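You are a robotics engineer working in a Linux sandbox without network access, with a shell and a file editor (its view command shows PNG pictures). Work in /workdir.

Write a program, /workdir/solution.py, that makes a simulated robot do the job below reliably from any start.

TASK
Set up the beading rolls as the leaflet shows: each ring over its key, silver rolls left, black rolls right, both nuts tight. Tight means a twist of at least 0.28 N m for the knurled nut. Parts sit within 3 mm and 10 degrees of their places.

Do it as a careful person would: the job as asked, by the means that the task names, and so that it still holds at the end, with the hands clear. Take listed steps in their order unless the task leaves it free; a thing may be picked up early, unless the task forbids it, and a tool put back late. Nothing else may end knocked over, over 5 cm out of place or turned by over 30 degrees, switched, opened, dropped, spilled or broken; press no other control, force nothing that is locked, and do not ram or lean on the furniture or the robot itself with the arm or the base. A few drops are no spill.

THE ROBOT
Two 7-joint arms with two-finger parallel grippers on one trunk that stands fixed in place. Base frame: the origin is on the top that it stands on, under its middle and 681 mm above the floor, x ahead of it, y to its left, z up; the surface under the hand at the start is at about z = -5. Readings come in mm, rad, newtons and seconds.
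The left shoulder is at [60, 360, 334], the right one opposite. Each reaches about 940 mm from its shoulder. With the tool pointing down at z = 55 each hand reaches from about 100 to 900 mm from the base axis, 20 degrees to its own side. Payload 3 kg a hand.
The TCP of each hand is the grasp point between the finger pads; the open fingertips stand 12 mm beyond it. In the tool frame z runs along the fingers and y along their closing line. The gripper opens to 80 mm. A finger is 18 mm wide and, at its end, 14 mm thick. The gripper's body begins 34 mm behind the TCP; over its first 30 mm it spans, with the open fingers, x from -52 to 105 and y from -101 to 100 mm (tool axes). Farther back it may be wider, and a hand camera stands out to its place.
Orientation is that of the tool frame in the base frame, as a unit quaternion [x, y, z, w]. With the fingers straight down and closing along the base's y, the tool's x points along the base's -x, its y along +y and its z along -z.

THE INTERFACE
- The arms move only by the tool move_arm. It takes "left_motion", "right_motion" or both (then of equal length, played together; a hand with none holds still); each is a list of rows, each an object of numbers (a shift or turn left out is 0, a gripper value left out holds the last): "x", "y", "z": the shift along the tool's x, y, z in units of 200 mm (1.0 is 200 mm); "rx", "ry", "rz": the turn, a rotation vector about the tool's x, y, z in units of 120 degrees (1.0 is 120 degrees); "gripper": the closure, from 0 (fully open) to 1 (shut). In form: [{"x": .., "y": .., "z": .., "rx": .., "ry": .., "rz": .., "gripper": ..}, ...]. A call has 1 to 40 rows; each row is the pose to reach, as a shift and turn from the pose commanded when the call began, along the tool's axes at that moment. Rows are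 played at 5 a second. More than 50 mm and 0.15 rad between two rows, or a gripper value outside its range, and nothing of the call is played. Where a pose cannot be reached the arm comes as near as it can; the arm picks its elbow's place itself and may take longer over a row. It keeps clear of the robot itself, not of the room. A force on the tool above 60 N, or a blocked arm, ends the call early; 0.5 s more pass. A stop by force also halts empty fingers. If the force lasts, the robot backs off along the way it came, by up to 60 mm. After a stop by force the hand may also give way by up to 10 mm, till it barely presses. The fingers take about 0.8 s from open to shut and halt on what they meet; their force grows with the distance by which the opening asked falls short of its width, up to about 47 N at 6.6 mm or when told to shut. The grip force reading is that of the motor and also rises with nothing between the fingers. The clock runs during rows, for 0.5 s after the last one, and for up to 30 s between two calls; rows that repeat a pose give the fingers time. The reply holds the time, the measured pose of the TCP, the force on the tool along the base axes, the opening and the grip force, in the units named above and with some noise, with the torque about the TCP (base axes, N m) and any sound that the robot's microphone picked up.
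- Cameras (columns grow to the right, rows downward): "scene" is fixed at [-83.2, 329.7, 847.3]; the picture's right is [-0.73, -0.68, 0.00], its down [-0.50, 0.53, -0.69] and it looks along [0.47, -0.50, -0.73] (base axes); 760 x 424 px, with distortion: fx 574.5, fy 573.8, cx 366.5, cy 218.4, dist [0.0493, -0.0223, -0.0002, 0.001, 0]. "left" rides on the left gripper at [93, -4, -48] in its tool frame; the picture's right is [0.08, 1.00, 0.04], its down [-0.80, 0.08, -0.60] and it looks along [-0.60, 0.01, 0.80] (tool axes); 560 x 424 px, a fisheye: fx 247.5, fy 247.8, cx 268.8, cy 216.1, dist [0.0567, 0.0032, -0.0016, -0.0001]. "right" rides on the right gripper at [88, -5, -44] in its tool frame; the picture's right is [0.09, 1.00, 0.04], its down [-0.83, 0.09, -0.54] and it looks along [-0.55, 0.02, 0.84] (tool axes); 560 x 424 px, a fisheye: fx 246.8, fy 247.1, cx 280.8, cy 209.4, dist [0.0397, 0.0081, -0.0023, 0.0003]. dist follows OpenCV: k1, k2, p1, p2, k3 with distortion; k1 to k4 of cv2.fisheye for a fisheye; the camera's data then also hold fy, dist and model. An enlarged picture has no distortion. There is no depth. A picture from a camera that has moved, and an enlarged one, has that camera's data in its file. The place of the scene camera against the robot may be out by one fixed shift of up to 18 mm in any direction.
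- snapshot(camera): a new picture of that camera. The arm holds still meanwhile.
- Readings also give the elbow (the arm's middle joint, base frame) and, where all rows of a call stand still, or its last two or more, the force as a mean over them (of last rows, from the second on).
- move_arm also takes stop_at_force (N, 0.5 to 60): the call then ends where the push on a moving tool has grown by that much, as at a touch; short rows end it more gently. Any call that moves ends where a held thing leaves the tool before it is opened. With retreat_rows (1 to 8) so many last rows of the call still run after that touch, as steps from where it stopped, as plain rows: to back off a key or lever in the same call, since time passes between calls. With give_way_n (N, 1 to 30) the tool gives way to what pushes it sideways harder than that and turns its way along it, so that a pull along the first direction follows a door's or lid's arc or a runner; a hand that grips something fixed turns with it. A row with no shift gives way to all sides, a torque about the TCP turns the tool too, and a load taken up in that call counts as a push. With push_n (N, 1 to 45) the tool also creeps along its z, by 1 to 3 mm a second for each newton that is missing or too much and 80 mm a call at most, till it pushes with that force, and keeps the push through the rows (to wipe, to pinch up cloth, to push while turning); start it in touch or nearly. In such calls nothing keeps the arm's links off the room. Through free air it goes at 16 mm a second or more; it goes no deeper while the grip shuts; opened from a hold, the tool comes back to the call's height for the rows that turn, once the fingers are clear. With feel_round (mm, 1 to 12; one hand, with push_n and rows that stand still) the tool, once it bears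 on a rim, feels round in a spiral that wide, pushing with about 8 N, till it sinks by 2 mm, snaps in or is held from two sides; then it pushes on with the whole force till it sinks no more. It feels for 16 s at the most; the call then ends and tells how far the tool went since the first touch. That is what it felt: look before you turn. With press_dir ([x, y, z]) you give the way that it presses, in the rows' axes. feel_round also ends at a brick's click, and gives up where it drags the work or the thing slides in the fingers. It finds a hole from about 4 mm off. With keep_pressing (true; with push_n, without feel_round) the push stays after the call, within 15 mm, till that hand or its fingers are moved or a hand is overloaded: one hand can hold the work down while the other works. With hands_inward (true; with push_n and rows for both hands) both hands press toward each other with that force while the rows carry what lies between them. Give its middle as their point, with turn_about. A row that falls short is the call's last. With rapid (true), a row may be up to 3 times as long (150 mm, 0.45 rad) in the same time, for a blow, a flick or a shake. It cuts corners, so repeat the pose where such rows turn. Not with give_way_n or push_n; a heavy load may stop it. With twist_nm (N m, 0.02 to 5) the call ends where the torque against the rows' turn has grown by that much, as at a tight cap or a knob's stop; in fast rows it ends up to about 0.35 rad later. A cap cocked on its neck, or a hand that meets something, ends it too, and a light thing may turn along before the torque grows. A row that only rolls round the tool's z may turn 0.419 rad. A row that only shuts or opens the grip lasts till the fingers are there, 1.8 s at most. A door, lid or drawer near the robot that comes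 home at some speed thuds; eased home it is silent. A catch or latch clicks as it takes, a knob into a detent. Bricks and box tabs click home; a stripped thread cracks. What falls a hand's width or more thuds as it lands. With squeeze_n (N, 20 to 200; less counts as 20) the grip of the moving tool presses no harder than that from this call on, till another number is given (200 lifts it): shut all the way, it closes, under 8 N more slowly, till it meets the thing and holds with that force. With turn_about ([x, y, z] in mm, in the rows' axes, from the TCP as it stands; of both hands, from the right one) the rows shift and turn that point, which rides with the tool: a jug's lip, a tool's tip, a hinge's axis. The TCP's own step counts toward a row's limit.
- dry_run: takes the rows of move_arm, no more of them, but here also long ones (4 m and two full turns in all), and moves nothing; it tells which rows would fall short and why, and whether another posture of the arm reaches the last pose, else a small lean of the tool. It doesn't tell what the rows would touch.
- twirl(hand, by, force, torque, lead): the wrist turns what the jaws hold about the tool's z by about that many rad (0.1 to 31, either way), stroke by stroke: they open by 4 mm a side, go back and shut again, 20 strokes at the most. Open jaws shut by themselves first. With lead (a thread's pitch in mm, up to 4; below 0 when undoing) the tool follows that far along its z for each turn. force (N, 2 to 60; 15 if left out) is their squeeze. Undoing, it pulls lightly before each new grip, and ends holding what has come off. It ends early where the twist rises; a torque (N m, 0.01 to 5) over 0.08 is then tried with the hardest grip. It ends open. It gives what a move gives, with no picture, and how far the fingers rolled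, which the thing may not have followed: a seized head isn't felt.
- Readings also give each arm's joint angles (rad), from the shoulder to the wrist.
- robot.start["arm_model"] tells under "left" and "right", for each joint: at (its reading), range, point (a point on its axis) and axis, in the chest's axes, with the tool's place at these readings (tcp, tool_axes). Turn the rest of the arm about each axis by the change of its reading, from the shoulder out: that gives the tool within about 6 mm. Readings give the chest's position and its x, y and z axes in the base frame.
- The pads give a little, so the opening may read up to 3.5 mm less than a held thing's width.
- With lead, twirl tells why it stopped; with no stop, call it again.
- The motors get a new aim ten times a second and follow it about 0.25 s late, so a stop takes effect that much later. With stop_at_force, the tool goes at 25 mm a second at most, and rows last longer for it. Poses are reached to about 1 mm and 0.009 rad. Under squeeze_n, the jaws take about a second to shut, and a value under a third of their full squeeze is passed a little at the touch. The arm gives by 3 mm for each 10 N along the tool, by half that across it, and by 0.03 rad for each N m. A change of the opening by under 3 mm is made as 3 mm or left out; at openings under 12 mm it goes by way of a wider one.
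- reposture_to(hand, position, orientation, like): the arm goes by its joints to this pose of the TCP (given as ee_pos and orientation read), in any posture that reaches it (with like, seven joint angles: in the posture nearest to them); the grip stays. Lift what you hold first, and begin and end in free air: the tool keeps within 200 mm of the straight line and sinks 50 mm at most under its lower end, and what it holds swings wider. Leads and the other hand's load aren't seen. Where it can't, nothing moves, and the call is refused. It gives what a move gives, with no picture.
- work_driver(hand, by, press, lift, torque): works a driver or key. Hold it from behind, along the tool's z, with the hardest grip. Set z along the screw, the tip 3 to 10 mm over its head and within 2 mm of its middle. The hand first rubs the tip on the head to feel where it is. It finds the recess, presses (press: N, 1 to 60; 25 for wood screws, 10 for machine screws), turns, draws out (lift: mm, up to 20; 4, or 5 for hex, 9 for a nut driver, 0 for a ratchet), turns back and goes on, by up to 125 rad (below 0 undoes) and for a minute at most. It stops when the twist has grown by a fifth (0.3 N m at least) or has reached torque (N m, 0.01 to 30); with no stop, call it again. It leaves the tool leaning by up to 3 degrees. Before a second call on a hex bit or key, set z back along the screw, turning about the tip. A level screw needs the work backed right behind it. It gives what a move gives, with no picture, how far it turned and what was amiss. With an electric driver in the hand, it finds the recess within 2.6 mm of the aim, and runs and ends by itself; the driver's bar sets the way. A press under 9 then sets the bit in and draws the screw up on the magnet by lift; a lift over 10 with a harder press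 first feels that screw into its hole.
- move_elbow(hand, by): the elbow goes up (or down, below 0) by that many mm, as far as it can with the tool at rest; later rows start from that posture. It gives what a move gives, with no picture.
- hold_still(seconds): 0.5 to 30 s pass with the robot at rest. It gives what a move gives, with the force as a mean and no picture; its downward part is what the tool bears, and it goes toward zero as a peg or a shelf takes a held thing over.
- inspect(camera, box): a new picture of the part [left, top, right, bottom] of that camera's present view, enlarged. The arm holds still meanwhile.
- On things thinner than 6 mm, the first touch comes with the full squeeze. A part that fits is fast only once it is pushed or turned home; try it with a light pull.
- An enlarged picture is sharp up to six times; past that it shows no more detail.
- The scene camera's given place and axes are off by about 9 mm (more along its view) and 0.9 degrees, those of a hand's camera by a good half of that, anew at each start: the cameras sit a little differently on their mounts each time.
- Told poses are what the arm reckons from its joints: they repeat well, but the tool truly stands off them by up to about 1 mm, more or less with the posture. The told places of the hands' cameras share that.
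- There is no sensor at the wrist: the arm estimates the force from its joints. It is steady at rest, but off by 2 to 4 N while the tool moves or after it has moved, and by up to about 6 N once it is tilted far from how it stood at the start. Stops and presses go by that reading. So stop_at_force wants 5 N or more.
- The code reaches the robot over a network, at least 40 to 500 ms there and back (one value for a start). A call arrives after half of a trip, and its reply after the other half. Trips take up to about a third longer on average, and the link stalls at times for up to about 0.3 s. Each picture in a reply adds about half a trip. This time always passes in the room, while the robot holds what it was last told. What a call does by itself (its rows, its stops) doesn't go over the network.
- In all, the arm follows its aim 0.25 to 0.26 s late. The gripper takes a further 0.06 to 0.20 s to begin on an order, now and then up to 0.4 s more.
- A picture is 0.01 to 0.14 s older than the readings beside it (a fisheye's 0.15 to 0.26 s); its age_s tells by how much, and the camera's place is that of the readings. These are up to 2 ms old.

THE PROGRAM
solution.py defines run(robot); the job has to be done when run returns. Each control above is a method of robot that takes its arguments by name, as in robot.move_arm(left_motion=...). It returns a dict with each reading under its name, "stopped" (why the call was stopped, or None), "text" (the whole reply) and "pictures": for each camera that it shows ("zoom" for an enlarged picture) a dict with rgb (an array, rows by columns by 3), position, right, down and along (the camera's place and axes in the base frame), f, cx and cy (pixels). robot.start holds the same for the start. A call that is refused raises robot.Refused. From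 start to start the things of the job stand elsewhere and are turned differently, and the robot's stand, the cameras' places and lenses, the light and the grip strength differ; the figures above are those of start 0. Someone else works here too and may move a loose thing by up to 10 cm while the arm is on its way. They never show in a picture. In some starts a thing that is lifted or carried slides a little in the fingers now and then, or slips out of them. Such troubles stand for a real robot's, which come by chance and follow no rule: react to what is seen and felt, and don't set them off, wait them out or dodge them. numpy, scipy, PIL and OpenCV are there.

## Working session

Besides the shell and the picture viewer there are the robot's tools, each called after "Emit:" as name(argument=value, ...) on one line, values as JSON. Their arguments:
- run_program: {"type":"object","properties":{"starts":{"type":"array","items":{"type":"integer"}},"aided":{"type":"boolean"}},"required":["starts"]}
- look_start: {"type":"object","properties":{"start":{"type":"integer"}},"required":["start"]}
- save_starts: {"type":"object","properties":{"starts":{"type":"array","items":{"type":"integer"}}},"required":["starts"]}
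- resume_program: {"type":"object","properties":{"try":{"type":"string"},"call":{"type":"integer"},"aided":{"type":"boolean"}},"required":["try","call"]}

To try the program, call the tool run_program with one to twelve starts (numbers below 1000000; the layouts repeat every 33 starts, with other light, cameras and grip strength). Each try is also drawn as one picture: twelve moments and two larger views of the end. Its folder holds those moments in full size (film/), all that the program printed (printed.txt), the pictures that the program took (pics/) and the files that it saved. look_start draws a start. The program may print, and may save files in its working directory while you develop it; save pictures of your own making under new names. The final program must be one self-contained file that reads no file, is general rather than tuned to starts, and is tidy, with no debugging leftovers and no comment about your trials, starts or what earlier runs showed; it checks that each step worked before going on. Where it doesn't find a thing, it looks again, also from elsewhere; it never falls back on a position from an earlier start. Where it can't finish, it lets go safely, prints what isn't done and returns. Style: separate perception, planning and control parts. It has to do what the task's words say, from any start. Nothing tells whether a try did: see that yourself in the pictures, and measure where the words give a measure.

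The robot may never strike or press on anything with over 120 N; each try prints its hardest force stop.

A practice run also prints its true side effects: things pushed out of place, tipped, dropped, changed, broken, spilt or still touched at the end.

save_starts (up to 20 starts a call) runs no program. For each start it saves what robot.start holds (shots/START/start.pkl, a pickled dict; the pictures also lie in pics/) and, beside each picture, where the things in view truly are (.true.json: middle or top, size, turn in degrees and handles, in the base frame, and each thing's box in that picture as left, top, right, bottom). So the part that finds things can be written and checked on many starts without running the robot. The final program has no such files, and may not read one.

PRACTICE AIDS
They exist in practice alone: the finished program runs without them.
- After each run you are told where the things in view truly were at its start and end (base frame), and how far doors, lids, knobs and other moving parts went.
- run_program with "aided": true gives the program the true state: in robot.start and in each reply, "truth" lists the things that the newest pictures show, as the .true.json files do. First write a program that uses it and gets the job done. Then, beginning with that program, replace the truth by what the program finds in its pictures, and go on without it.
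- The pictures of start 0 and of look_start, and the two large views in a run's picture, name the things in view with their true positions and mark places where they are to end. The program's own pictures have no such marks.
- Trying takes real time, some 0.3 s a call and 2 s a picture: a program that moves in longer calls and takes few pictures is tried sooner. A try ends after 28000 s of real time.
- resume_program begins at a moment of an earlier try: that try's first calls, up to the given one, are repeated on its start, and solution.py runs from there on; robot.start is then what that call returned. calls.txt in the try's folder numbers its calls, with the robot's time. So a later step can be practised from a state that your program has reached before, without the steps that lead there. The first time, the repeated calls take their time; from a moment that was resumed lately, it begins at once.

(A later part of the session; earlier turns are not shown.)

```bash
cd /workdir && wc -l src/* && cat src/00_head.py src/10_geometry.py src/12_solid.py
```

```text
    38 src/00_head.py
   173 src/10_geometry.py
    35 src/12_solid.py
    91 src/20_camera.py
   203 src/22_image.py
   178 src/24_fixture.py
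   270 src/26_parts.py
    84 src/28_closeup.py
   115 src/30_room.py
   156 src/40_planner.py
   132 src/42_router.py
   248 src/44_grips.py
   117 src/50_control.py
   103 src/54_mover.py
   114 src/60_scout.py
   157 src/64_fitter.py
    85 src/70_job.py
    51 src/95_dev.py
  2350 total
"""Sets up the beading roll set: keyed rings, bridge, nuts and rim guide, in the leaflet's order.

The file has five parts: geometry, perception, planning, control and the job itself.
Lengths are in mm, angles in rad and places in the base frame unless a name says otherwise.
"""
import itertools
from dataclasses import dataclass, field, replace

import cv2
import numpy as np
from scipy import ndimage
from scipy.optimize import least_squares
from scipy.spatial.transform import Rotation

HANDS = ("left", "right")
DEG = np.pi / 180
UP = np.array([0.0, 0.0, 1.0])


class Trouble(Exception):
    """A step did not work; the message says which and how."""


class Blocked(Trouble):
    """An arm cannot get where it is to go."""


class Slipped(Trouble):
    """A held part has left the fingers."""


class Hopeless(Exception):
    """The job cannot go on; the message says why."""


def other_hand(hand):
    return HANDS[hand == "left"]

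# ======================================================================================
# Geometry
# ======================================================================================

def unit(v):
    v = np.asarray(v, float)
    return v / np.maximum(np.linalg.norm(v, axis=-1, keepdims=True), 1e-12)


def wrap(angle, period=2 * np.pi):
    return (angle + period / 2) % period - period / 2


def rot_y(angle):
    c, s = np.cos(angle), np.sin(angle)
    m = np.zeros(np.shape(angle) + (3, 3))
    m[..., 0, 0], m[..., 0, 2], m[..., 2, 0], m[..., 2, 2], m[..., 1, 1] = c, s, -s, c, 1
    return m


def rot_z(angle):
    c, s = np.cos(angle), np.sin(angle)
    m = np.zeros(np.shape(angle) + (3, 3))
    m[..., 0, 0], m[..., 0, 1], m[..., 1, 0], m[..., 1, 1], m[..., 2, 2] = c, -s, s, c, 1
    return m


def from_rotvec(v):
    return Rotation.from_rotvec(np.reshape(v, (-1, 3))).as_matrix().reshape(np.shape(v) + (3,))


def to_rotvec(m):
    return Rotation.from_matrix(m).as_rotvec()


def tool_axes(yaw, pitch=0.0):
    """Fingers down, camera facing along `yaw`; a positive pitch swings the camera over the fingers."""
    return rot_z(yaw) @ rot_y(np.pi + pitch)


class Pose:
    """A frame: its origin p and its axes, the columns of R."""

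    def __init__(self, p=(0, 0, 0), R=None):
        self.p = np.array(p, float)
        self.R = np.eye(3) if R is None else np.array(R, float)

    def __matmul__(self, other):
        return Pose(self.p + self.R @ other.p, self.R @ other.R)

    def inverse(self):
        return Pose(-self.R.T @ self.p, self.R.T)

    def apply(self, points):
        return np.asarray(points, float) @ self.R.T + self.p

    def local(self, points):
        return (np.asarray(points, float) - self.p) @ self.R

    def shifted(self, by):
        return Pose(self.p + by, self.R)

    def raised(self, by):
        return Pose(self.p + by * UP, self.R)

    def toward(self, other, share):
        turn = from_rotvec(share * to_rotvec(self.R.T @ other.R))
        return Pose(self.p + share * (other.p - self.p), self.R @ turn)

    def gap(self, other):
        """The distance and the angle to another pose."""
        return np.linalg.norm(other.p - self.p), np.linalg.norm(to_rotvec(self.R.T @ other.R))

    @property
    def yaw(self):
        return np.arctan2(self.R[1, 0], self.R[0, 0])

    @property
    def tilt(self):
        return np.arccos(np.clip(self.R[2, 2], -1, 1))


def circle(radius, z, angles):
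    return np.stack([radius * np.cos(angles), radius * np.sin(angles), np.full(len(angles), float(z))], -1)


def segment(a, b, count, trim=0.0):
    return np.array(a, float) + np.linspace(trim, 1 - trim, count)[:, None] * np.subtract(b, a)


class Arm:
    """Kinematics of one arm. Its joints turn about z, y, z, y, z, y, z; postures may come in batches."""

    UPPER = np.array([82.5, 0.0, 316.0])
    FORE = np.array([-82.5, 0.0, 384.0])
    WRIST = np.array([-88.0, 0.0, 207.0])
    LEAST_BEND = 0.65

    def __init__(self, model, chest):
        self.shoulder = np.array(model["point"][0]) + [0, 0, chest[2]]
        side = np.sign(model["axis"][0][2])
        self.sense = np.array([side, 1, side, 1, side, 1, side])
        self.low, self.high = np.array(model["range"]).T
        self.low[3] = max(self.low[3], self.LEAST_BEND)

    def chain(self, q):
        """The axes of the seven links, and the places of the elbow, the wrist and the TCP."""
        q = np.asarray(q, float) * self.sense
        axes = [rot_z(q[..., 0])]
        for i in range(1, 7):
            axes.append(axes[-1] @ (rot_y if i % 2 else rot_z)(q[..., i]))
        elbow = self.shoulder + axes[2] @ self.UPPER
        wrist = elbow + axes[3] @ self.FORE
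        return axes, elbow, wrist, wrist + axes[5] @ self.WRIST

    def pose(self, q):
        axes, _, _, tcp = self.chain(q)
        return Pose(tcp, axes[6])

    def slack(self, q):
        """How far the joint that is nearest to an end of its range is from it."""
        return np.minimum(q - self.low, self.high - q).min(-1)

    def postures(self, p, R, samples=72):
        """Postures that reach the poses (p, R), each with the index of the pose that it reaches."""
        last = np.linspace(self.low[6], self.high[6], samples) * self.sense[6]
        hand = R[:, None] @ rot_z(-last)
        span = p[:, None] - hand @ self.WRIST - self.shoulder
        upper, fore = np.linalg.norm(self.UPPER), np.linalg.norm(self.FORE)
        cos_bend = ((span ** 2).sum(-1) - upper ** 2 - fore ** 2) / (2 * upper * fore)
        straight = np.arctan2(self.UPPER[0], self.UPPER[2]) - np.arctan2(self.FORE[0], self.FORE[2])
        bend = straight + np.arccos(np.clip(cos_bend, -1, 1))
        in_fore = rot_y(-bend) @ self.UPPER + self.FORE
        in_hand = np.einsum("nkij,nki->nkj", hand, span)
        sin_roll = -in_hand[..., 1] / in_fore[..., 0]
        index, k = np.nonzero((np.abs(cos_bend) < 0.985) & (np.abs(sin_roll) < 1))
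        hand, bend, in_fore, in_hand = hand[index, k], bend[index, k], in_fore[index, k], in_hand[index, k]
        first_roll = np.arcsin(sin_roll[index, k])
        found = []
        for roll in (first_roll, wrap(np.pi - first_roll)):
            flex = np.arctan2(in_fore[:, 0] * np.cos(roll), in_fore[:, 2]) - np.arctan2(in_hand[:, 0], in_hand[:, 2])
            flex = wrap(flex - 1.3) + 1.3
            m = hand @ rot_y(-flex) @ rot_z(-roll) @ rot_y(-bend)
            for s in (1, -1):
                found.append(np.stack([np.arctan2(s * m[:, 1, 2], s * m[:, 0, 2]),
                                       s * np.arccos(np.clip(m[:, 2, 2], -1, 1)),
                                       np.arctan2(s * m[:, 2, 1], -s * m[:, 2, 0]),
                                       bend, roll, flex, last[k]], -1) * self.sense)
        q, index = np.concatenate(found), np.tile(index, 4)
        inside = self.slack(q) > 0.03
        return q[inside], index[inside]

    def follow(self, q, p, R, rounds=3):
        """The postures in which short straight moves from q to the poses (p, R) end."""
        for _ in range(rounds):
            axes, elbow, wrist, tcp = self.chain(q)
            pivots = [self.shoulder] * 3 + [elbow, wrist, wrist, tcp]
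            spin = np.stack([axes[i][..., 1 if i % 2 else 2] for i in range(7)], -2)
            lever = np.stack([tcp - pivot for pivot in pivots], -2) / 1000
            rates = np.concatenate([np.cross(spin, lever), spin], -1)
            error = np.concatenate([(p - tcp) / 1000, to_rotvec(R @ np.swapaxes(axes[6], -1, -2))], -1)
            normal = np.swapaxes(rates, -1, -2) @ rates + 1e-5 * np.eye(6)
            q = q + self.sense * (rates @ np.linalg.solve(normal, error[..., None]))[..., 0]
        return q

    def strain(self, q):
        """A cost that is low for a plain elbow-up posture with all joints well inside their ranges."""
        room = np.maximum(np.minimum(q - self.low, self.high - q), 0)
        twist = 0.35 * q[..., 2] ** 2 + 0.25 * q[..., 4] ** 2 + 0.1 * q[..., 0] ** 2
        flipped_wrist = 20 * np.maximum(np.abs(q[..., 4]) - 1.6, 0) * (q[..., 5] < 0.3)
        return twist + flipped_wrist + 3 * np.exp(-room / 0.12).sum(-1)


@dataclass
class Solid:
    """An upright prism from the bench up to `top`: a rectangle of half sides `half`, grown by `radius`."""
    centre: tuple
    top: float
    radius: float = 0.0
    half: tuple = (0.0, 0.0)
    yaw: float = 0.0

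    @property
    def reach(self):
        return np.hypot(*self.half) + self.radius

    def distance_in_plan(self, points):
        flat = np.abs((points[..., :2] - self.centre[:2]) @ rot_z(self.yaw)[:2, :2]) - self.half
        outside = np.maximum(flat, 0)
        return np.hypot(outside[..., 0], outside[..., 1]) + np.minimum(flat.max(-1), 0) - self.radius

    def distance(self, points):
        across, above = self.distance_in_plan(points), points[..., 2] - self.top
        return np.hypot(np.maximum(across, 0), np.maximum(above, 0)) + np.minimum(np.maximum(across, above), 0)


def pedestal_solids(shoulder):
    x, y, z = shoulder
    return [Solid((x, y), z, 60), Solid((x - 43, y), 60, 40, (75, 50)), Solid((x - 30, y), 140, 55, (38, 12))]


def mount_solid(shoulder):
    return Solid((shoulder[0] - 23, shoulder[1]), 0, 0, (108, 105))


MAST_SOLIDS = [Solid((0, 0), 70, 52), Solid((0, 0), 150, 42, (28, 0)), Solid((-25, 0), 900, 30, (25, 8))]
```

```bash
cd /workdir && cat src/20_camera.py src/22_image.py src/24_fixture.py
```

```text
# ======================================================================================
# Perception: cameras
# ======================================================================================

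SIGHT_RISE = 15 * DEG  # the middle of the view that the fingers leave free lies this far off the optical axis


class Lens:
    """Maps between pixels and directions in a camera's own frame (pinhole or fisheye)."""

    def __init__(self, picture):
        self.focal = np.array([picture["f"], picture.get("fy", picture["f"])], float)
        self.centre = np.array([picture["cx"], picture["cy"]], float)
        self.fisheye = np.array(picture["dist"][:4]) if picture.get("model") == "fisheye" else None
        self.size = np.array(picture["rgb"].shape[1::-1])

    def pixels(self, points):
        if self.fisheye is None:
            scale = 1 / np.maximum(points[..., 2], 1e-3)
        else:
            off_axis = np.hypot(points[..., 0], points[..., 1]) + 1e-9
            angle = np.arctan2(off_axis, points[..., 2])
            square = np.minimum(angle, 1.5) ** 2
            scale = angle * (1 + square * np.polyval(self.fisheye[::-1], square)) / off_axis
        return points[..., :2] * scale[..., None] * self.focal + self.centre

    def covers(self, pixels, margin=0):
        return ((pixels >= margin) & (pixels <= self.size - 1 - margin)).all(-1)


def told_camera_pose(picture):
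    axes = np.array([picture["right"], picture["down"], picture["along"]], float).T
    return Pose(picture["position"], Rotation.from_matrix(axes).as_matrix())


class HandCamera:
    """A hand's camera: how it is told to sit on the tool, and the correction that calibration finds."""

    def __init__(self, picture, tool):
        self.lens = Lens(picture)
        self.told_mount = tool.inverse() @ told_camera_pose(picture)
        self.correction = Pose()
        self.doubt = 12.0

    @property
    def mount(self):
        return self.told_mount @ self.correction


class View:
    """One enlarged picture of a hand's camera, with the place it was taken from."""

    def __init__(self, picture, camera, opening):
        self.rgb = np.ascontiguousarray(picture["rgb"], np.uint8)
        self.lens = Lens(picture)
        self.camera = camera
        self.opening = opening
        self.told = told_camera_pose(picture)
        self.shares = self.open = None

    @property
    def pose(self):
        return self.told @ self.camera.correction

    @property
    def tool(self):
        return self.told @ self.camera.told_mount.inverse()

    def project(self, points):
        return self.lens.pixels(self.pose.local(points))

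    def rays(self, pixels):
        flat = (np.asarray(pixels, float) - self.lens.centre) / self.lens.focal
        return unit(np.concatenate([flat, np.ones(flat.shape[:-1] + (1,))], -1)) @ self.pose.R.T

    def on_plane(self, pixels, z):
        rays, eye = self.rays(pixels), self.pose.p
        return eye + rays * ((z - eye[2]) / np.minimum(rays[..., 2], -1e-3))[..., None]

    def pixels_per_mm(self, point):
        return self.lens.focal[0] / max(self.pose.local(point)[2], 1.0)

    def sample(self, image, pixels):
        """The values of an image of this view's size at these pixels; zero outside it."""
        flat = np.clip(pixels, -5, 5000).reshape(-1, 2).astype(np.float32)
        padded = np.zeros((-(-len(flat) // 1024) * 1024, 2), np.float32)
        padded[:len(flat)] = flat
        values = cv2.remap(image, padded.reshape(-1, 1024, 2), None, cv2.INTER_LINEAR).astype(np.float32, copy=False)
        return values.reshape((len(padded),) + image.shape[2:])[:len(flat)].reshape(pixels.shape[:-1] + image.shape[2:])


# ======================================================================================
# Perception: colours and edges
# ======================================================================================

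def chroma(rgb):
    """Colour without brightness: the logarithms of green over red and of blue over green."""
    return np.diff(np.log(np.asarray(rgb, np.float32) + 6), axis=-1)


def ramp(value, low, high):
    return np.clip((value - low) / (high - low), 0, 1)


class Palette:
    """Sorts pixels by colour, with white and the mat's green as they look in this light."""

    def __init__(self, views):
        colours = np.concatenate([cv2.GaussianBlur(v.rgb, (0, 0), 1.5)[::4, ::4].reshape(-1, 3) for v in views])
        tones, green = chroma(colours), colours[:, 1]
        pale = (np.abs(tones) < 0.25).all(1) & (tones @ [1, -1] < 0.2) & (colours.max(1) < 245)
        self.white = np.median(tones[pale & (green >= np.percentile(green[pale], 60))], 0)
        tones = tones - self.white
        greenish = (tones[:, 0] > 0.1) & (tones @ [1, -1] > 0.18) & (np.abs(tones) < 0.7).all(1)
        self.mat = np.median(tones[greenish], 0)

    def share(self, view, colour):
        """An image that tells, from 0 to 1, how much each pixel has a colour."""
        return self.percentages(view)[colour] / np.float32(100)

    def share_at(self, view, colour, points):
        return view.sample(self.percentages(view)[colour], view.project(points)) / 100

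    def mean_share(self, views, colour, points):
        """How much of a colour shows at these points, as a mean over the views that see them."""
        total, count = np.zeros(points.shape[:-1], np.float32), np.zeros(points.shape[:-1], np.float32)
        for view in views:
            pixels = view.project(points)
            weight = view.sample(open_pixels(view), pixels)
            total += weight * view.sample(self.percentages(view)[colour], pixels) / 100
            count += weight
        return total / np.maximum(count, 1e-3)

    def percentages(self, view):
        if view.shares is None:
            rgb = cv2.GaussianBlur(view.rgb.astype(np.float32), (0, 0), 0.8)
            tone = chroma(rgb) - self.white
            cool, size = tone.sum(-1), np.linalg.norm(self.mat)
            along, across = tone @ self.mat / size ** 2, np.abs(tone @ (self.mat[::-1] * [1, -1])) / size
            blue = ramp(np.minimum(tone[..., 1], 0.6 * cool), 0.12, 0.26)
            warm, yellowness = ramp(-cool, 0.25, 0.45), tone[..., 1] / np.minimum(cool, -0.01)
            mat = ramp(along, 0.4, 0.65) * ramp(across, 0.3, 0.18) * (1 - warm) * (1 - blue)
            brass, red = warm * ramp(yellowness, 0.55, 0.68), warm * ramp(yellowness, 0.33, 0.22)
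            grey = np.clip(1 - mat - blue - warm, 0, 1)
            mat_level = np.median(rgb[mat > 0.5, 1]) if (mat > 0.5).mean() > 0.02 else 80.0
            view.shares = {"mat": mat, "blue": blue, "brass": brass, "red": red, "orange": warm - brass - red,
                           "grey": grey, "lightness": rgb[..., 1] / mat_level}
            view.shares = {name: np.clip(100 * image, 0, 255).astype(np.uint8) for name, image in view.shares.items()}
        return view.shares


def seen_in(view, points, margin=2):
    return view.lens.covers(view.project(points), margin) & ~hidden_by_fingers(view, points)


def open_pixels(view):
    """An image that is 1 where the view is not blocked by the hand's fingers."""
    if view.open is None:
        coarse = np.stack(np.meshgrid(*(np.arange(1.5, size, 4) for size in view.lens.size)), -1)
        blocked = hidden_by_fingers(view, view.pose.p + 400 * view.rays(coarse))
        view.open = cv2.resize(1 - blocked.astype(np.float32), tuple(view.lens.size.tolist()))
    return view.open


def bench_grid(x_range, y_range, z, pitch):
    x, y = np.meshgrid(np.arange(*x_range, pitch), np.arange(*y_range, pitch), indexing="ij")
    return np.stack([x, y, np.full(x.shape, z)], -1).astype(float)


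def ring_kernel(inner, outer):
    """A filter that averages over a ring, its radii in pixels."""
    steps = np.arange(-int(outer) - 1, int(outer) + 2)
    radius = np.hypot(*np.meshgrid(steps, steps))
    kernel = np.clip(np.minimum(outer - radius, radius - inner if inner else 1) + 0.5, 0, 1)
    return (kernel / kernel.sum()).astype(np.float32)


def hidden_by_fingers(view, points):
    """Which points a finger of the camera's own hand hides."""
    eye = view.camera.mount.p
    sight = view.tool.local(points) - eye
    sight = np.where(np.abs(sight) < 1e-6, 1e-6, sight)
    hidden = np.zeros(sight.shape[:-1], bool)
    half, slack = view.opening / 2, view.camera.doubt
    for side in (-1, 1):
        for low, high in (((-9, half, -10), (9, half + 14, 12)), ((-11, half + 6, -40), (11, half + 27, -6))):
            ends = (np.array([np.subtract(low, slack), np.add(high, slack)]) * [1, side, 1] - eye)
            first, second = ends[0] / sight, ends[1] / sight
            enter, leave = np.minimum(first, second).max(-1), np.maximum(first, second).min(-1)
            hidden |= (enter < leave) & (enter < 1)
    return hidden


class Edges:
    """The edges of one view, to be compared with outlines: arrays of points and tangents, (..., 2, 3)."""

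    def __init__(self, view, blur=1.0):
        self.view = view
        shade = cv2.GaussianBlur(np.log(view.rgb.astype(np.float32) + 12), (0, 0), blur)
        self.slopes = [cv2.Sobel(shade, cv2.CV_32F, *order, scale=2000 * blur).astype(np.int16) for order in ((1, 0), (0, 1))]
        self.grain = max(float(np.median(np.linalg.norm(np.dstack(self.slopes)[::4, ::4], axis=-1))), 64.0)

    def normals(self, outline):
        pixels = self.view.project(outline[..., 0, :])
        along = unit(self.view.project(outline[..., 0, :] + 0.05 * outline[..., 1, :]) - pixels)
        return pixels, along[..., ::-1] * [1, -1]

    def strength(self, pixels, normals):
        """How strongly the colour changes along the normals, in units of the picture's grain."""
        dx, dy = (self.view.sample(slope, pixels) for slope in self.slopes)
        nx, ny = normals[..., :1], normals[..., 1:]
        across, along = np.linalg.norm(dx * nx + dy * ny, axis=-1), np.linalg.norm(dx * ny - dy * nx, axis=-1)
        return np.maximum(across - along, 0) / self.grain

    def visible(self, outline):
        return seen_in(self.view, outline[..., 0, :], 3)

    def support(self, outline):
        """From 0 to 1: how well edges bear out each point of an outline."""
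        strength = self.strength(*self.normals(outline))
        return strength ** 2 / (strength ** 2 + 9)

    def best_shift(self, outline, reach):
        """The shift in the picture, up to `reach` pixels, that lays an outline best on edges, and its support."""
        pixels, normals = self.normals(outline)
        best = np.zeros(2)
        for steps in (np.arange(-reach, reach + 0.1, 1.0), np.arange(-1, 1.01, 0.2)):
            shifts = best + np.stack(np.meshgrid(steps, steps), -1).reshape(-1, 2)
            strength = self.strength(pixels + shifts[:, None], normals)
            scores = (strength / (strength + 8)).mean(1)
            best = shifts[scores.argmax()]
        return best, scores.max()

    def nearest(self, outline, reach):
        """For each point of an outline the best edge within `reach` pixels: its place, normal and weight."""
        pixels, normals = self.normals(outline)
        offsets = np.linspace(-reach, reach, int(4 * reach) + 3)
        strength = self.strength(pixels[:, None] + offsets[:, None] * normals[:, None], normals[:, None])
        before, middle, after = strength[:, :-2], strength[:, 1:-1], strength[:, 2:]
        merit = middle / (middle + 6) * np.exp(-(offsets[1:-1] / reach) ** 2)
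        merit = np.where((middle >= before) & (middle > after), merit, 0)
        at = np.arange(len(pixels)), merit.argmax(1)
        between = 0.5 * (after[at] - before[at]) / np.maximum(2 * middle[at] - before[at] - after[at], 1e-6)
        offset = offsets[1:-1][at[1]] + np.clip(between, -1, 1) * (offsets[1] - offsets[0])
        weight = np.where(merit[at] > 0, middle[at] ** 2 / (middle[at] ** 2 + 9), 0)
        return pixels + offset[:, None] * normals, normals, weight


def arc_outline(radius, z, angles, centre=(0, 0)):
    points = circle(radius, z, angles) + [centre[0], centre[1], 0]
    return np.stack([points, circle(1, 0, angles + np.pi / 2)], 1)


def line_outline(a, b, count, trim=0.1):
    return np.stack([segment(a, b, count, trim), np.tile(unit(np.subtract(b, a)), (count, 1))], 1)


def placed(outline, pose):
    return outline @ pose.R.T + np.array([pose.p, np.zeros(3)])


def full_turn(count):
    return np.arange(count) * 2 * np.pi / count


def fit_outline(edge_sets, outline_of, guess, doubt, reaches):
    """Adjusts the numbers `guess`, each good to about `doubt`, till outline_of(numbers, view) lies on edges.

    Returns the numbers and, for each view, how well each visible point is borne out (NaN if hidden).
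    """
    guess, doubt = np.array(guess, float), np.array(doubt, float)
    change = np.zeros(len(guess))

    def misses(matches, numbers):
        return [((edges.view.project(outline_of(numbers, edges.view)[:, 0]) - found) * normals).sum(-1)
                for edges, found, normals, _, _ in matches]

    def residuals(trial, matches):
        apart = misses(matches, guess + trial * doubt)
        return np.concatenate([miss * match[3] * match[4] for miss, match in zip(apart, matches)] + [0.5 * trial])

    for reach in reaches:
        matches = []
        for edges in edge_sets:
            outline = outline_of(guess + change * doubt, edges.view)
            matches.append((edges, *edges.nearest(outline, reach), edges.visible(outline)))
        change = least_squares(residuals, change, loss="cauchy", f_scale=max(0.2 * reach, 0.5), max_nfev=8,
                               args=(matches,)).x
    numbers = guess + change * doubt
    borne = [np.where(match[4], match[3] * np.exp(-(miss / (0.6 * reaches[-1])) ** 2), np.nan)
             for miss, match in zip(misses(matches, numbers), matches)]
    return numbers, borne


# ======================================================================================
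# Perception: the base with its shafts, and the calibration of the hand cameras
# ======================================================================================

LEFT, RIGHT = 1, -1


@dataclass
class Fixture:
    """The bolted base. Its frame lies on the plate's top, with x away from the robot; the keys face -x.

    The kit comes in several sizes: `scale` multiplies its nominal widths and `stretch` its heights.
    """
    pose: Pose
    scale: float = 1.0
    stretch: float = 1.0

    PLATE_HALF, PLATE_HEIGHT = (65.0, 100.0), 21.0
    BOLT = (50.0, 85.0, 5.0)
    SHAFT_X, PIN_X, HALF_SPAN = 10.0, -46.0, 36.0
    SHAFT_RADIUS, THREAD_RADIUS, TIP_RADIUS, PIN_TIP_RADIUS = 10.0, 6.0, 5.0, 2.9
    PIN_TOP, SHOULDER, SHAFT_TOP = 18.3, 108.0, 145.0

    @property
    def sizes(self):
        return np.array([self.scale, self.scale, self.stretch])

    @property
    def bench_z(self):
        return self.pose.p[2] - self.PLATE_HEIGHT * self.stretch

    @property
    def plate(self):
        return Solid(self.pose.p[:2], self.point(*self.BOLT)[2], 0, self.scale * np.array(self.PLATE_HALF), self.pose.yaw)

    def solids(self):
        posts = [(self.SHAFT_X, self.SHOULDER + 3, self.SHAFT_RADIUS + 2), (self.SHAFT_X, self.SHAFT_TOP, self.THREAD_RADIUS),
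                 (self.PIN_X, self.PIN_TOP, 4)]
        tops = [(self.point(x, side * self.HALF_SPAN, z), radius) for x, z, radius in posts for side in (LEFT, RIGHT)]
        return [self.plate] + [Solid(top[:2], top[2], radius * self.scale) for top, radius in tops]

    def point(self, *nominal):
        return self.pose.apply(self.sizes * nominal)

    def shaft(self, side, height):
        return self.point(self.SHAFT_X, side * self.HALF_SPAN, height)

    def landmarks(self):
        """The four bolt heads, the two pin tops, the two shoulders and the two shaft tops."""
        marks = [np.multiply(self.BOLT, (i, j, 1)) for i in (-1, 1) for j in (-1, 1)]
        for x, z in ((self.PIN_X, self.PIN_TOP), (self.SHAFT_X, self.SHOULDER), (self.SHAFT_X, self.SHAFT_TOP)):
            marks += [(x, side * self.HALF_SPAN, z) for side in (LEFT, RIGHT)]
        return self.pose.apply(self.sizes * marks)

    def landmark_outline(self, index, eye):
        """The circle round a landmark other than a bolt, as far as it shows from `eye`."""
        centre = self.landmarks()[index]
        radius = (self.PIN_TIP_RADIUS, self.SHAFT_RADIUS, self.TIP_RADIUS)[(index - 4) // 2]
        angles = full_turn(32)
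        if radius == self.SHAFT_RADIUS:
            angles = np.arctan2(*(eye - centre)[1::-1]) + np.linspace(-2.2, 2.2, 32)
        return arc_outline(radius * self.scale, centre[2], angles, centre)

    def shaft_hides(self, points, eye):
        """Which points lie behind a bare shaft as seen from `eye`."""
        hidden = np.zeros(len(points), bool)
        for side in (LEFT, RIGHT):
            axis = segment(self.shaft(side, 0), self.shaft(side, self.SHAFT_TOP), 30)
            apart = np.linalg.norm(np.cross(axis - points[:, None], unit(eye - points)[:, None]), axis=-1).min(1)
            beside = np.linalg.norm((points - axis[0])[:, :2], axis=1) > 5
            hidden |= beside & (apart < 19 * self.scale)
        return hidden


def find_plate(views, palette):
    """A first guess of the base: the one wide blue patch at about the plate's height."""
    pitch = 3.0
    grid = bench_grid((60, 720), (-900, 560), 15, pitch)
    blue = palette.mean_share(views, "blue", grid)
    filled = ndimage.binary_fill_holes(ndimage.binary_closing(blue > 0.55, iterations=2))
    depth = ndimage.distance_transform_edt(filled) * pitch
    if depth.max() < 45:
        return None
    labels, _ = ndimage.label(ndimage.distance_transform_edt(depth < 30) * pitch <= 30)
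    patch = grid[labels == labels.flat[depth.argmax()]][:, :2]
    centre, sides, angle = cv2.minAreaRect(patch.astype(np.float32))
    scale = np.clip(sum(sides) / (2 * sum(Fixture.PLATE_HALF)), 0.85, 1.2)
    return Fixture(Pose((*centre, 15), rot_z(wrap(angle * DEG + (sides[0] > sides[1]) * np.pi / 2, np.pi))), scale)


def sight_bolts(view, palette, fixture, within):
    """The pixels at which bolt heads show as islands in the blue, by landmark index."""
    sightings = {}
    for index, bolt in enumerate(fixture.landmarks()[:4]):
        grid = bench_grid((-40, 40), (-40, 40), 0, 0.5) + bolt
        blue = view.sample(palette.share(view, "blue") * open_pixels(view), view.project(grid))
        labels, count = ndimage.label(ndimage.binary_opening(blue < 0.5, iterations=3))
        for label in range(1, count + 1):
            island = grid[labels == label]
            spread = np.linalg.norm(island - island.mean(0), axis=1).max() / fixture.scale
            roundness = len(island) / 4 / (np.pi * (spread * fixture.scale) ** 2)
            if 6 < spread < 12.5 and roundness > 0.68 and np.linalg.norm(island.mean(0) - bolt) < within:
                sightings[index] = view.project(island.mean(0))
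    return sightings


def sight_landmarks(edges, fixture, within):
    """The pixels at which the landmarks' outlines show, by landmark index."""
    view, sightings = edges.view, {}
    marks = fixture.landmarks()
    for index in np.flatnonzero(~fixture.shaft_hides(marks, view.pose.p)):
        outlines = [fixture.landmark_outline(index, view.pose.p)] if index >= 4 else [
            placed(hexagon_outline(8.0 * fixture.scale), Pose(marks[index], fixture.pose.R @ rot_z(turn)))
            for turn in np.arange(0, 60, 10) * DEG]
        if edges.visible(outlines[0]).all():
            reach = np.ceil(within * view.pixels_per_mm(marks[index]))
            shift, support = max((edges.best_shift(outline, reach) for outline in outlines), key=lambda s: s[1])
            if support > 0.35 and np.abs(shift).max() < reach:
                sightings[index] = view.project(marks[index]) + shift
    return sightings


def hexagon_outline(radius):
    corners = circle(radius, 0, full_turn(6))
    return np.concatenate([line_outline(corners[i - 1], corners[i], 4, 0.2) for i in range(6)])


def adjust_bundle(fixture, views, sightings):
    """Fits the base, and the corrections of the cameras, to the sightings. Returns it with the misses in pixels."""
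    cameras = list(dict.fromkeys(view.camera for view in views))
    seen = [(view, list(s), np.array(list(s.values()))) for view, s in zip(views, sightings) if s]
    start = np.r_[fixture.pose.p, fixture.pose.yaw, fixture.scale, fixture.stretch]
    doubt = np.r_[30, 30, 30, 0.3, 0.2, 0.2, np.tile([5, 5, 5, 0.01, 0.01, 0.01], len(cameras)),
                  np.full(3 * len(seen), 0.4)]

    def unpack(trial):
        change = trial * doubt
        base = start + change[:6]
        for i, camera in enumerate(cameras, 1):
            camera.correction = Pose(change[6 * i:6 * i + 3], from_rotvec(change[6 * i + 3:6 * i + 6]))
        return Fixture(Pose(base[:3], rot_z(base[3])), *base[4:]), change[6 + 6 * len(cameras):].reshape(-1, 3)

    def misses(trial):
        model, arm_errors = unpack(trial)
        marks = model.landmarks()
        return np.concatenate([view.project(marks[indices] + error) - pixels
                               for (view, indices, pixels), error in zip(seen, arm_errors)])

    best = least_squares(lambda trial: np.r_[misses(trial).ravel() / 0.3, trial], np.zeros(len(doubt)),
                         loss="soft_l1", f_scale=2.0, x_scale="jac", max_nfev=40).x
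    log('bundle', len(seen), 'views', len(misses(best)), 'marks, miss', np.percentile(np.linalg.norm(misses(best), axis=1), [50, 90, 100]), 'arm', unpack(best)[1].std(0), (best * doubt)[6:18] * np.tile([1, 1, 1, 57, 57, 57], 2)) #dev
    return unpack(best)[0], np.linalg.norm(misses(best), axis=1)


def calibrate(fixture, views, palette):
    """Locates and measures the base from views of it, and corrects the cameras that took them."""
    sightings = [sight_bolts(view, palette, fixture, 25) for view in views]
    if sum(len(s) >= 2 for s in sightings) < 4:
        raise Trouble("the bolts of the base do not show")
    fixture, _ = adjust_bundle(fixture, views, sightings)
    edge_sets = [Edges(view) for view in views]

    def support(model):
        return sum(edges.best_shift(model.landmark_outline(index, edges.view.pose.p), 3)[1]
                   for edges in edge_sets if edges.view.pixels_per_mm(model.pose.p) > 1.1 for index in range(6, 10))

    bolt_top = fixture.point(0, 0, Fixture.BOLT[2])
    fixture = max((Fixture(Pose(bolt_top - stretch * Fixture.BOLT[2] * UP, fixture.pose.R), fixture.scale, stretch)
                   for stretch in np.arange(0.78, 1.26, 0.015)), key=support)
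    for within in (3.0, 1.5):
        fixture, misses = adjust_bundle(fixture, views, [sight_landmarks(e, fixture, within) for e in edge_sets])
    if len(misses) < 30 or np.median(misses) > 1:
        raise Trouble("the base does not look as expected")
    for view in views:
        view.camera.doubt, view.open = 1.5, None
    return fixture
```

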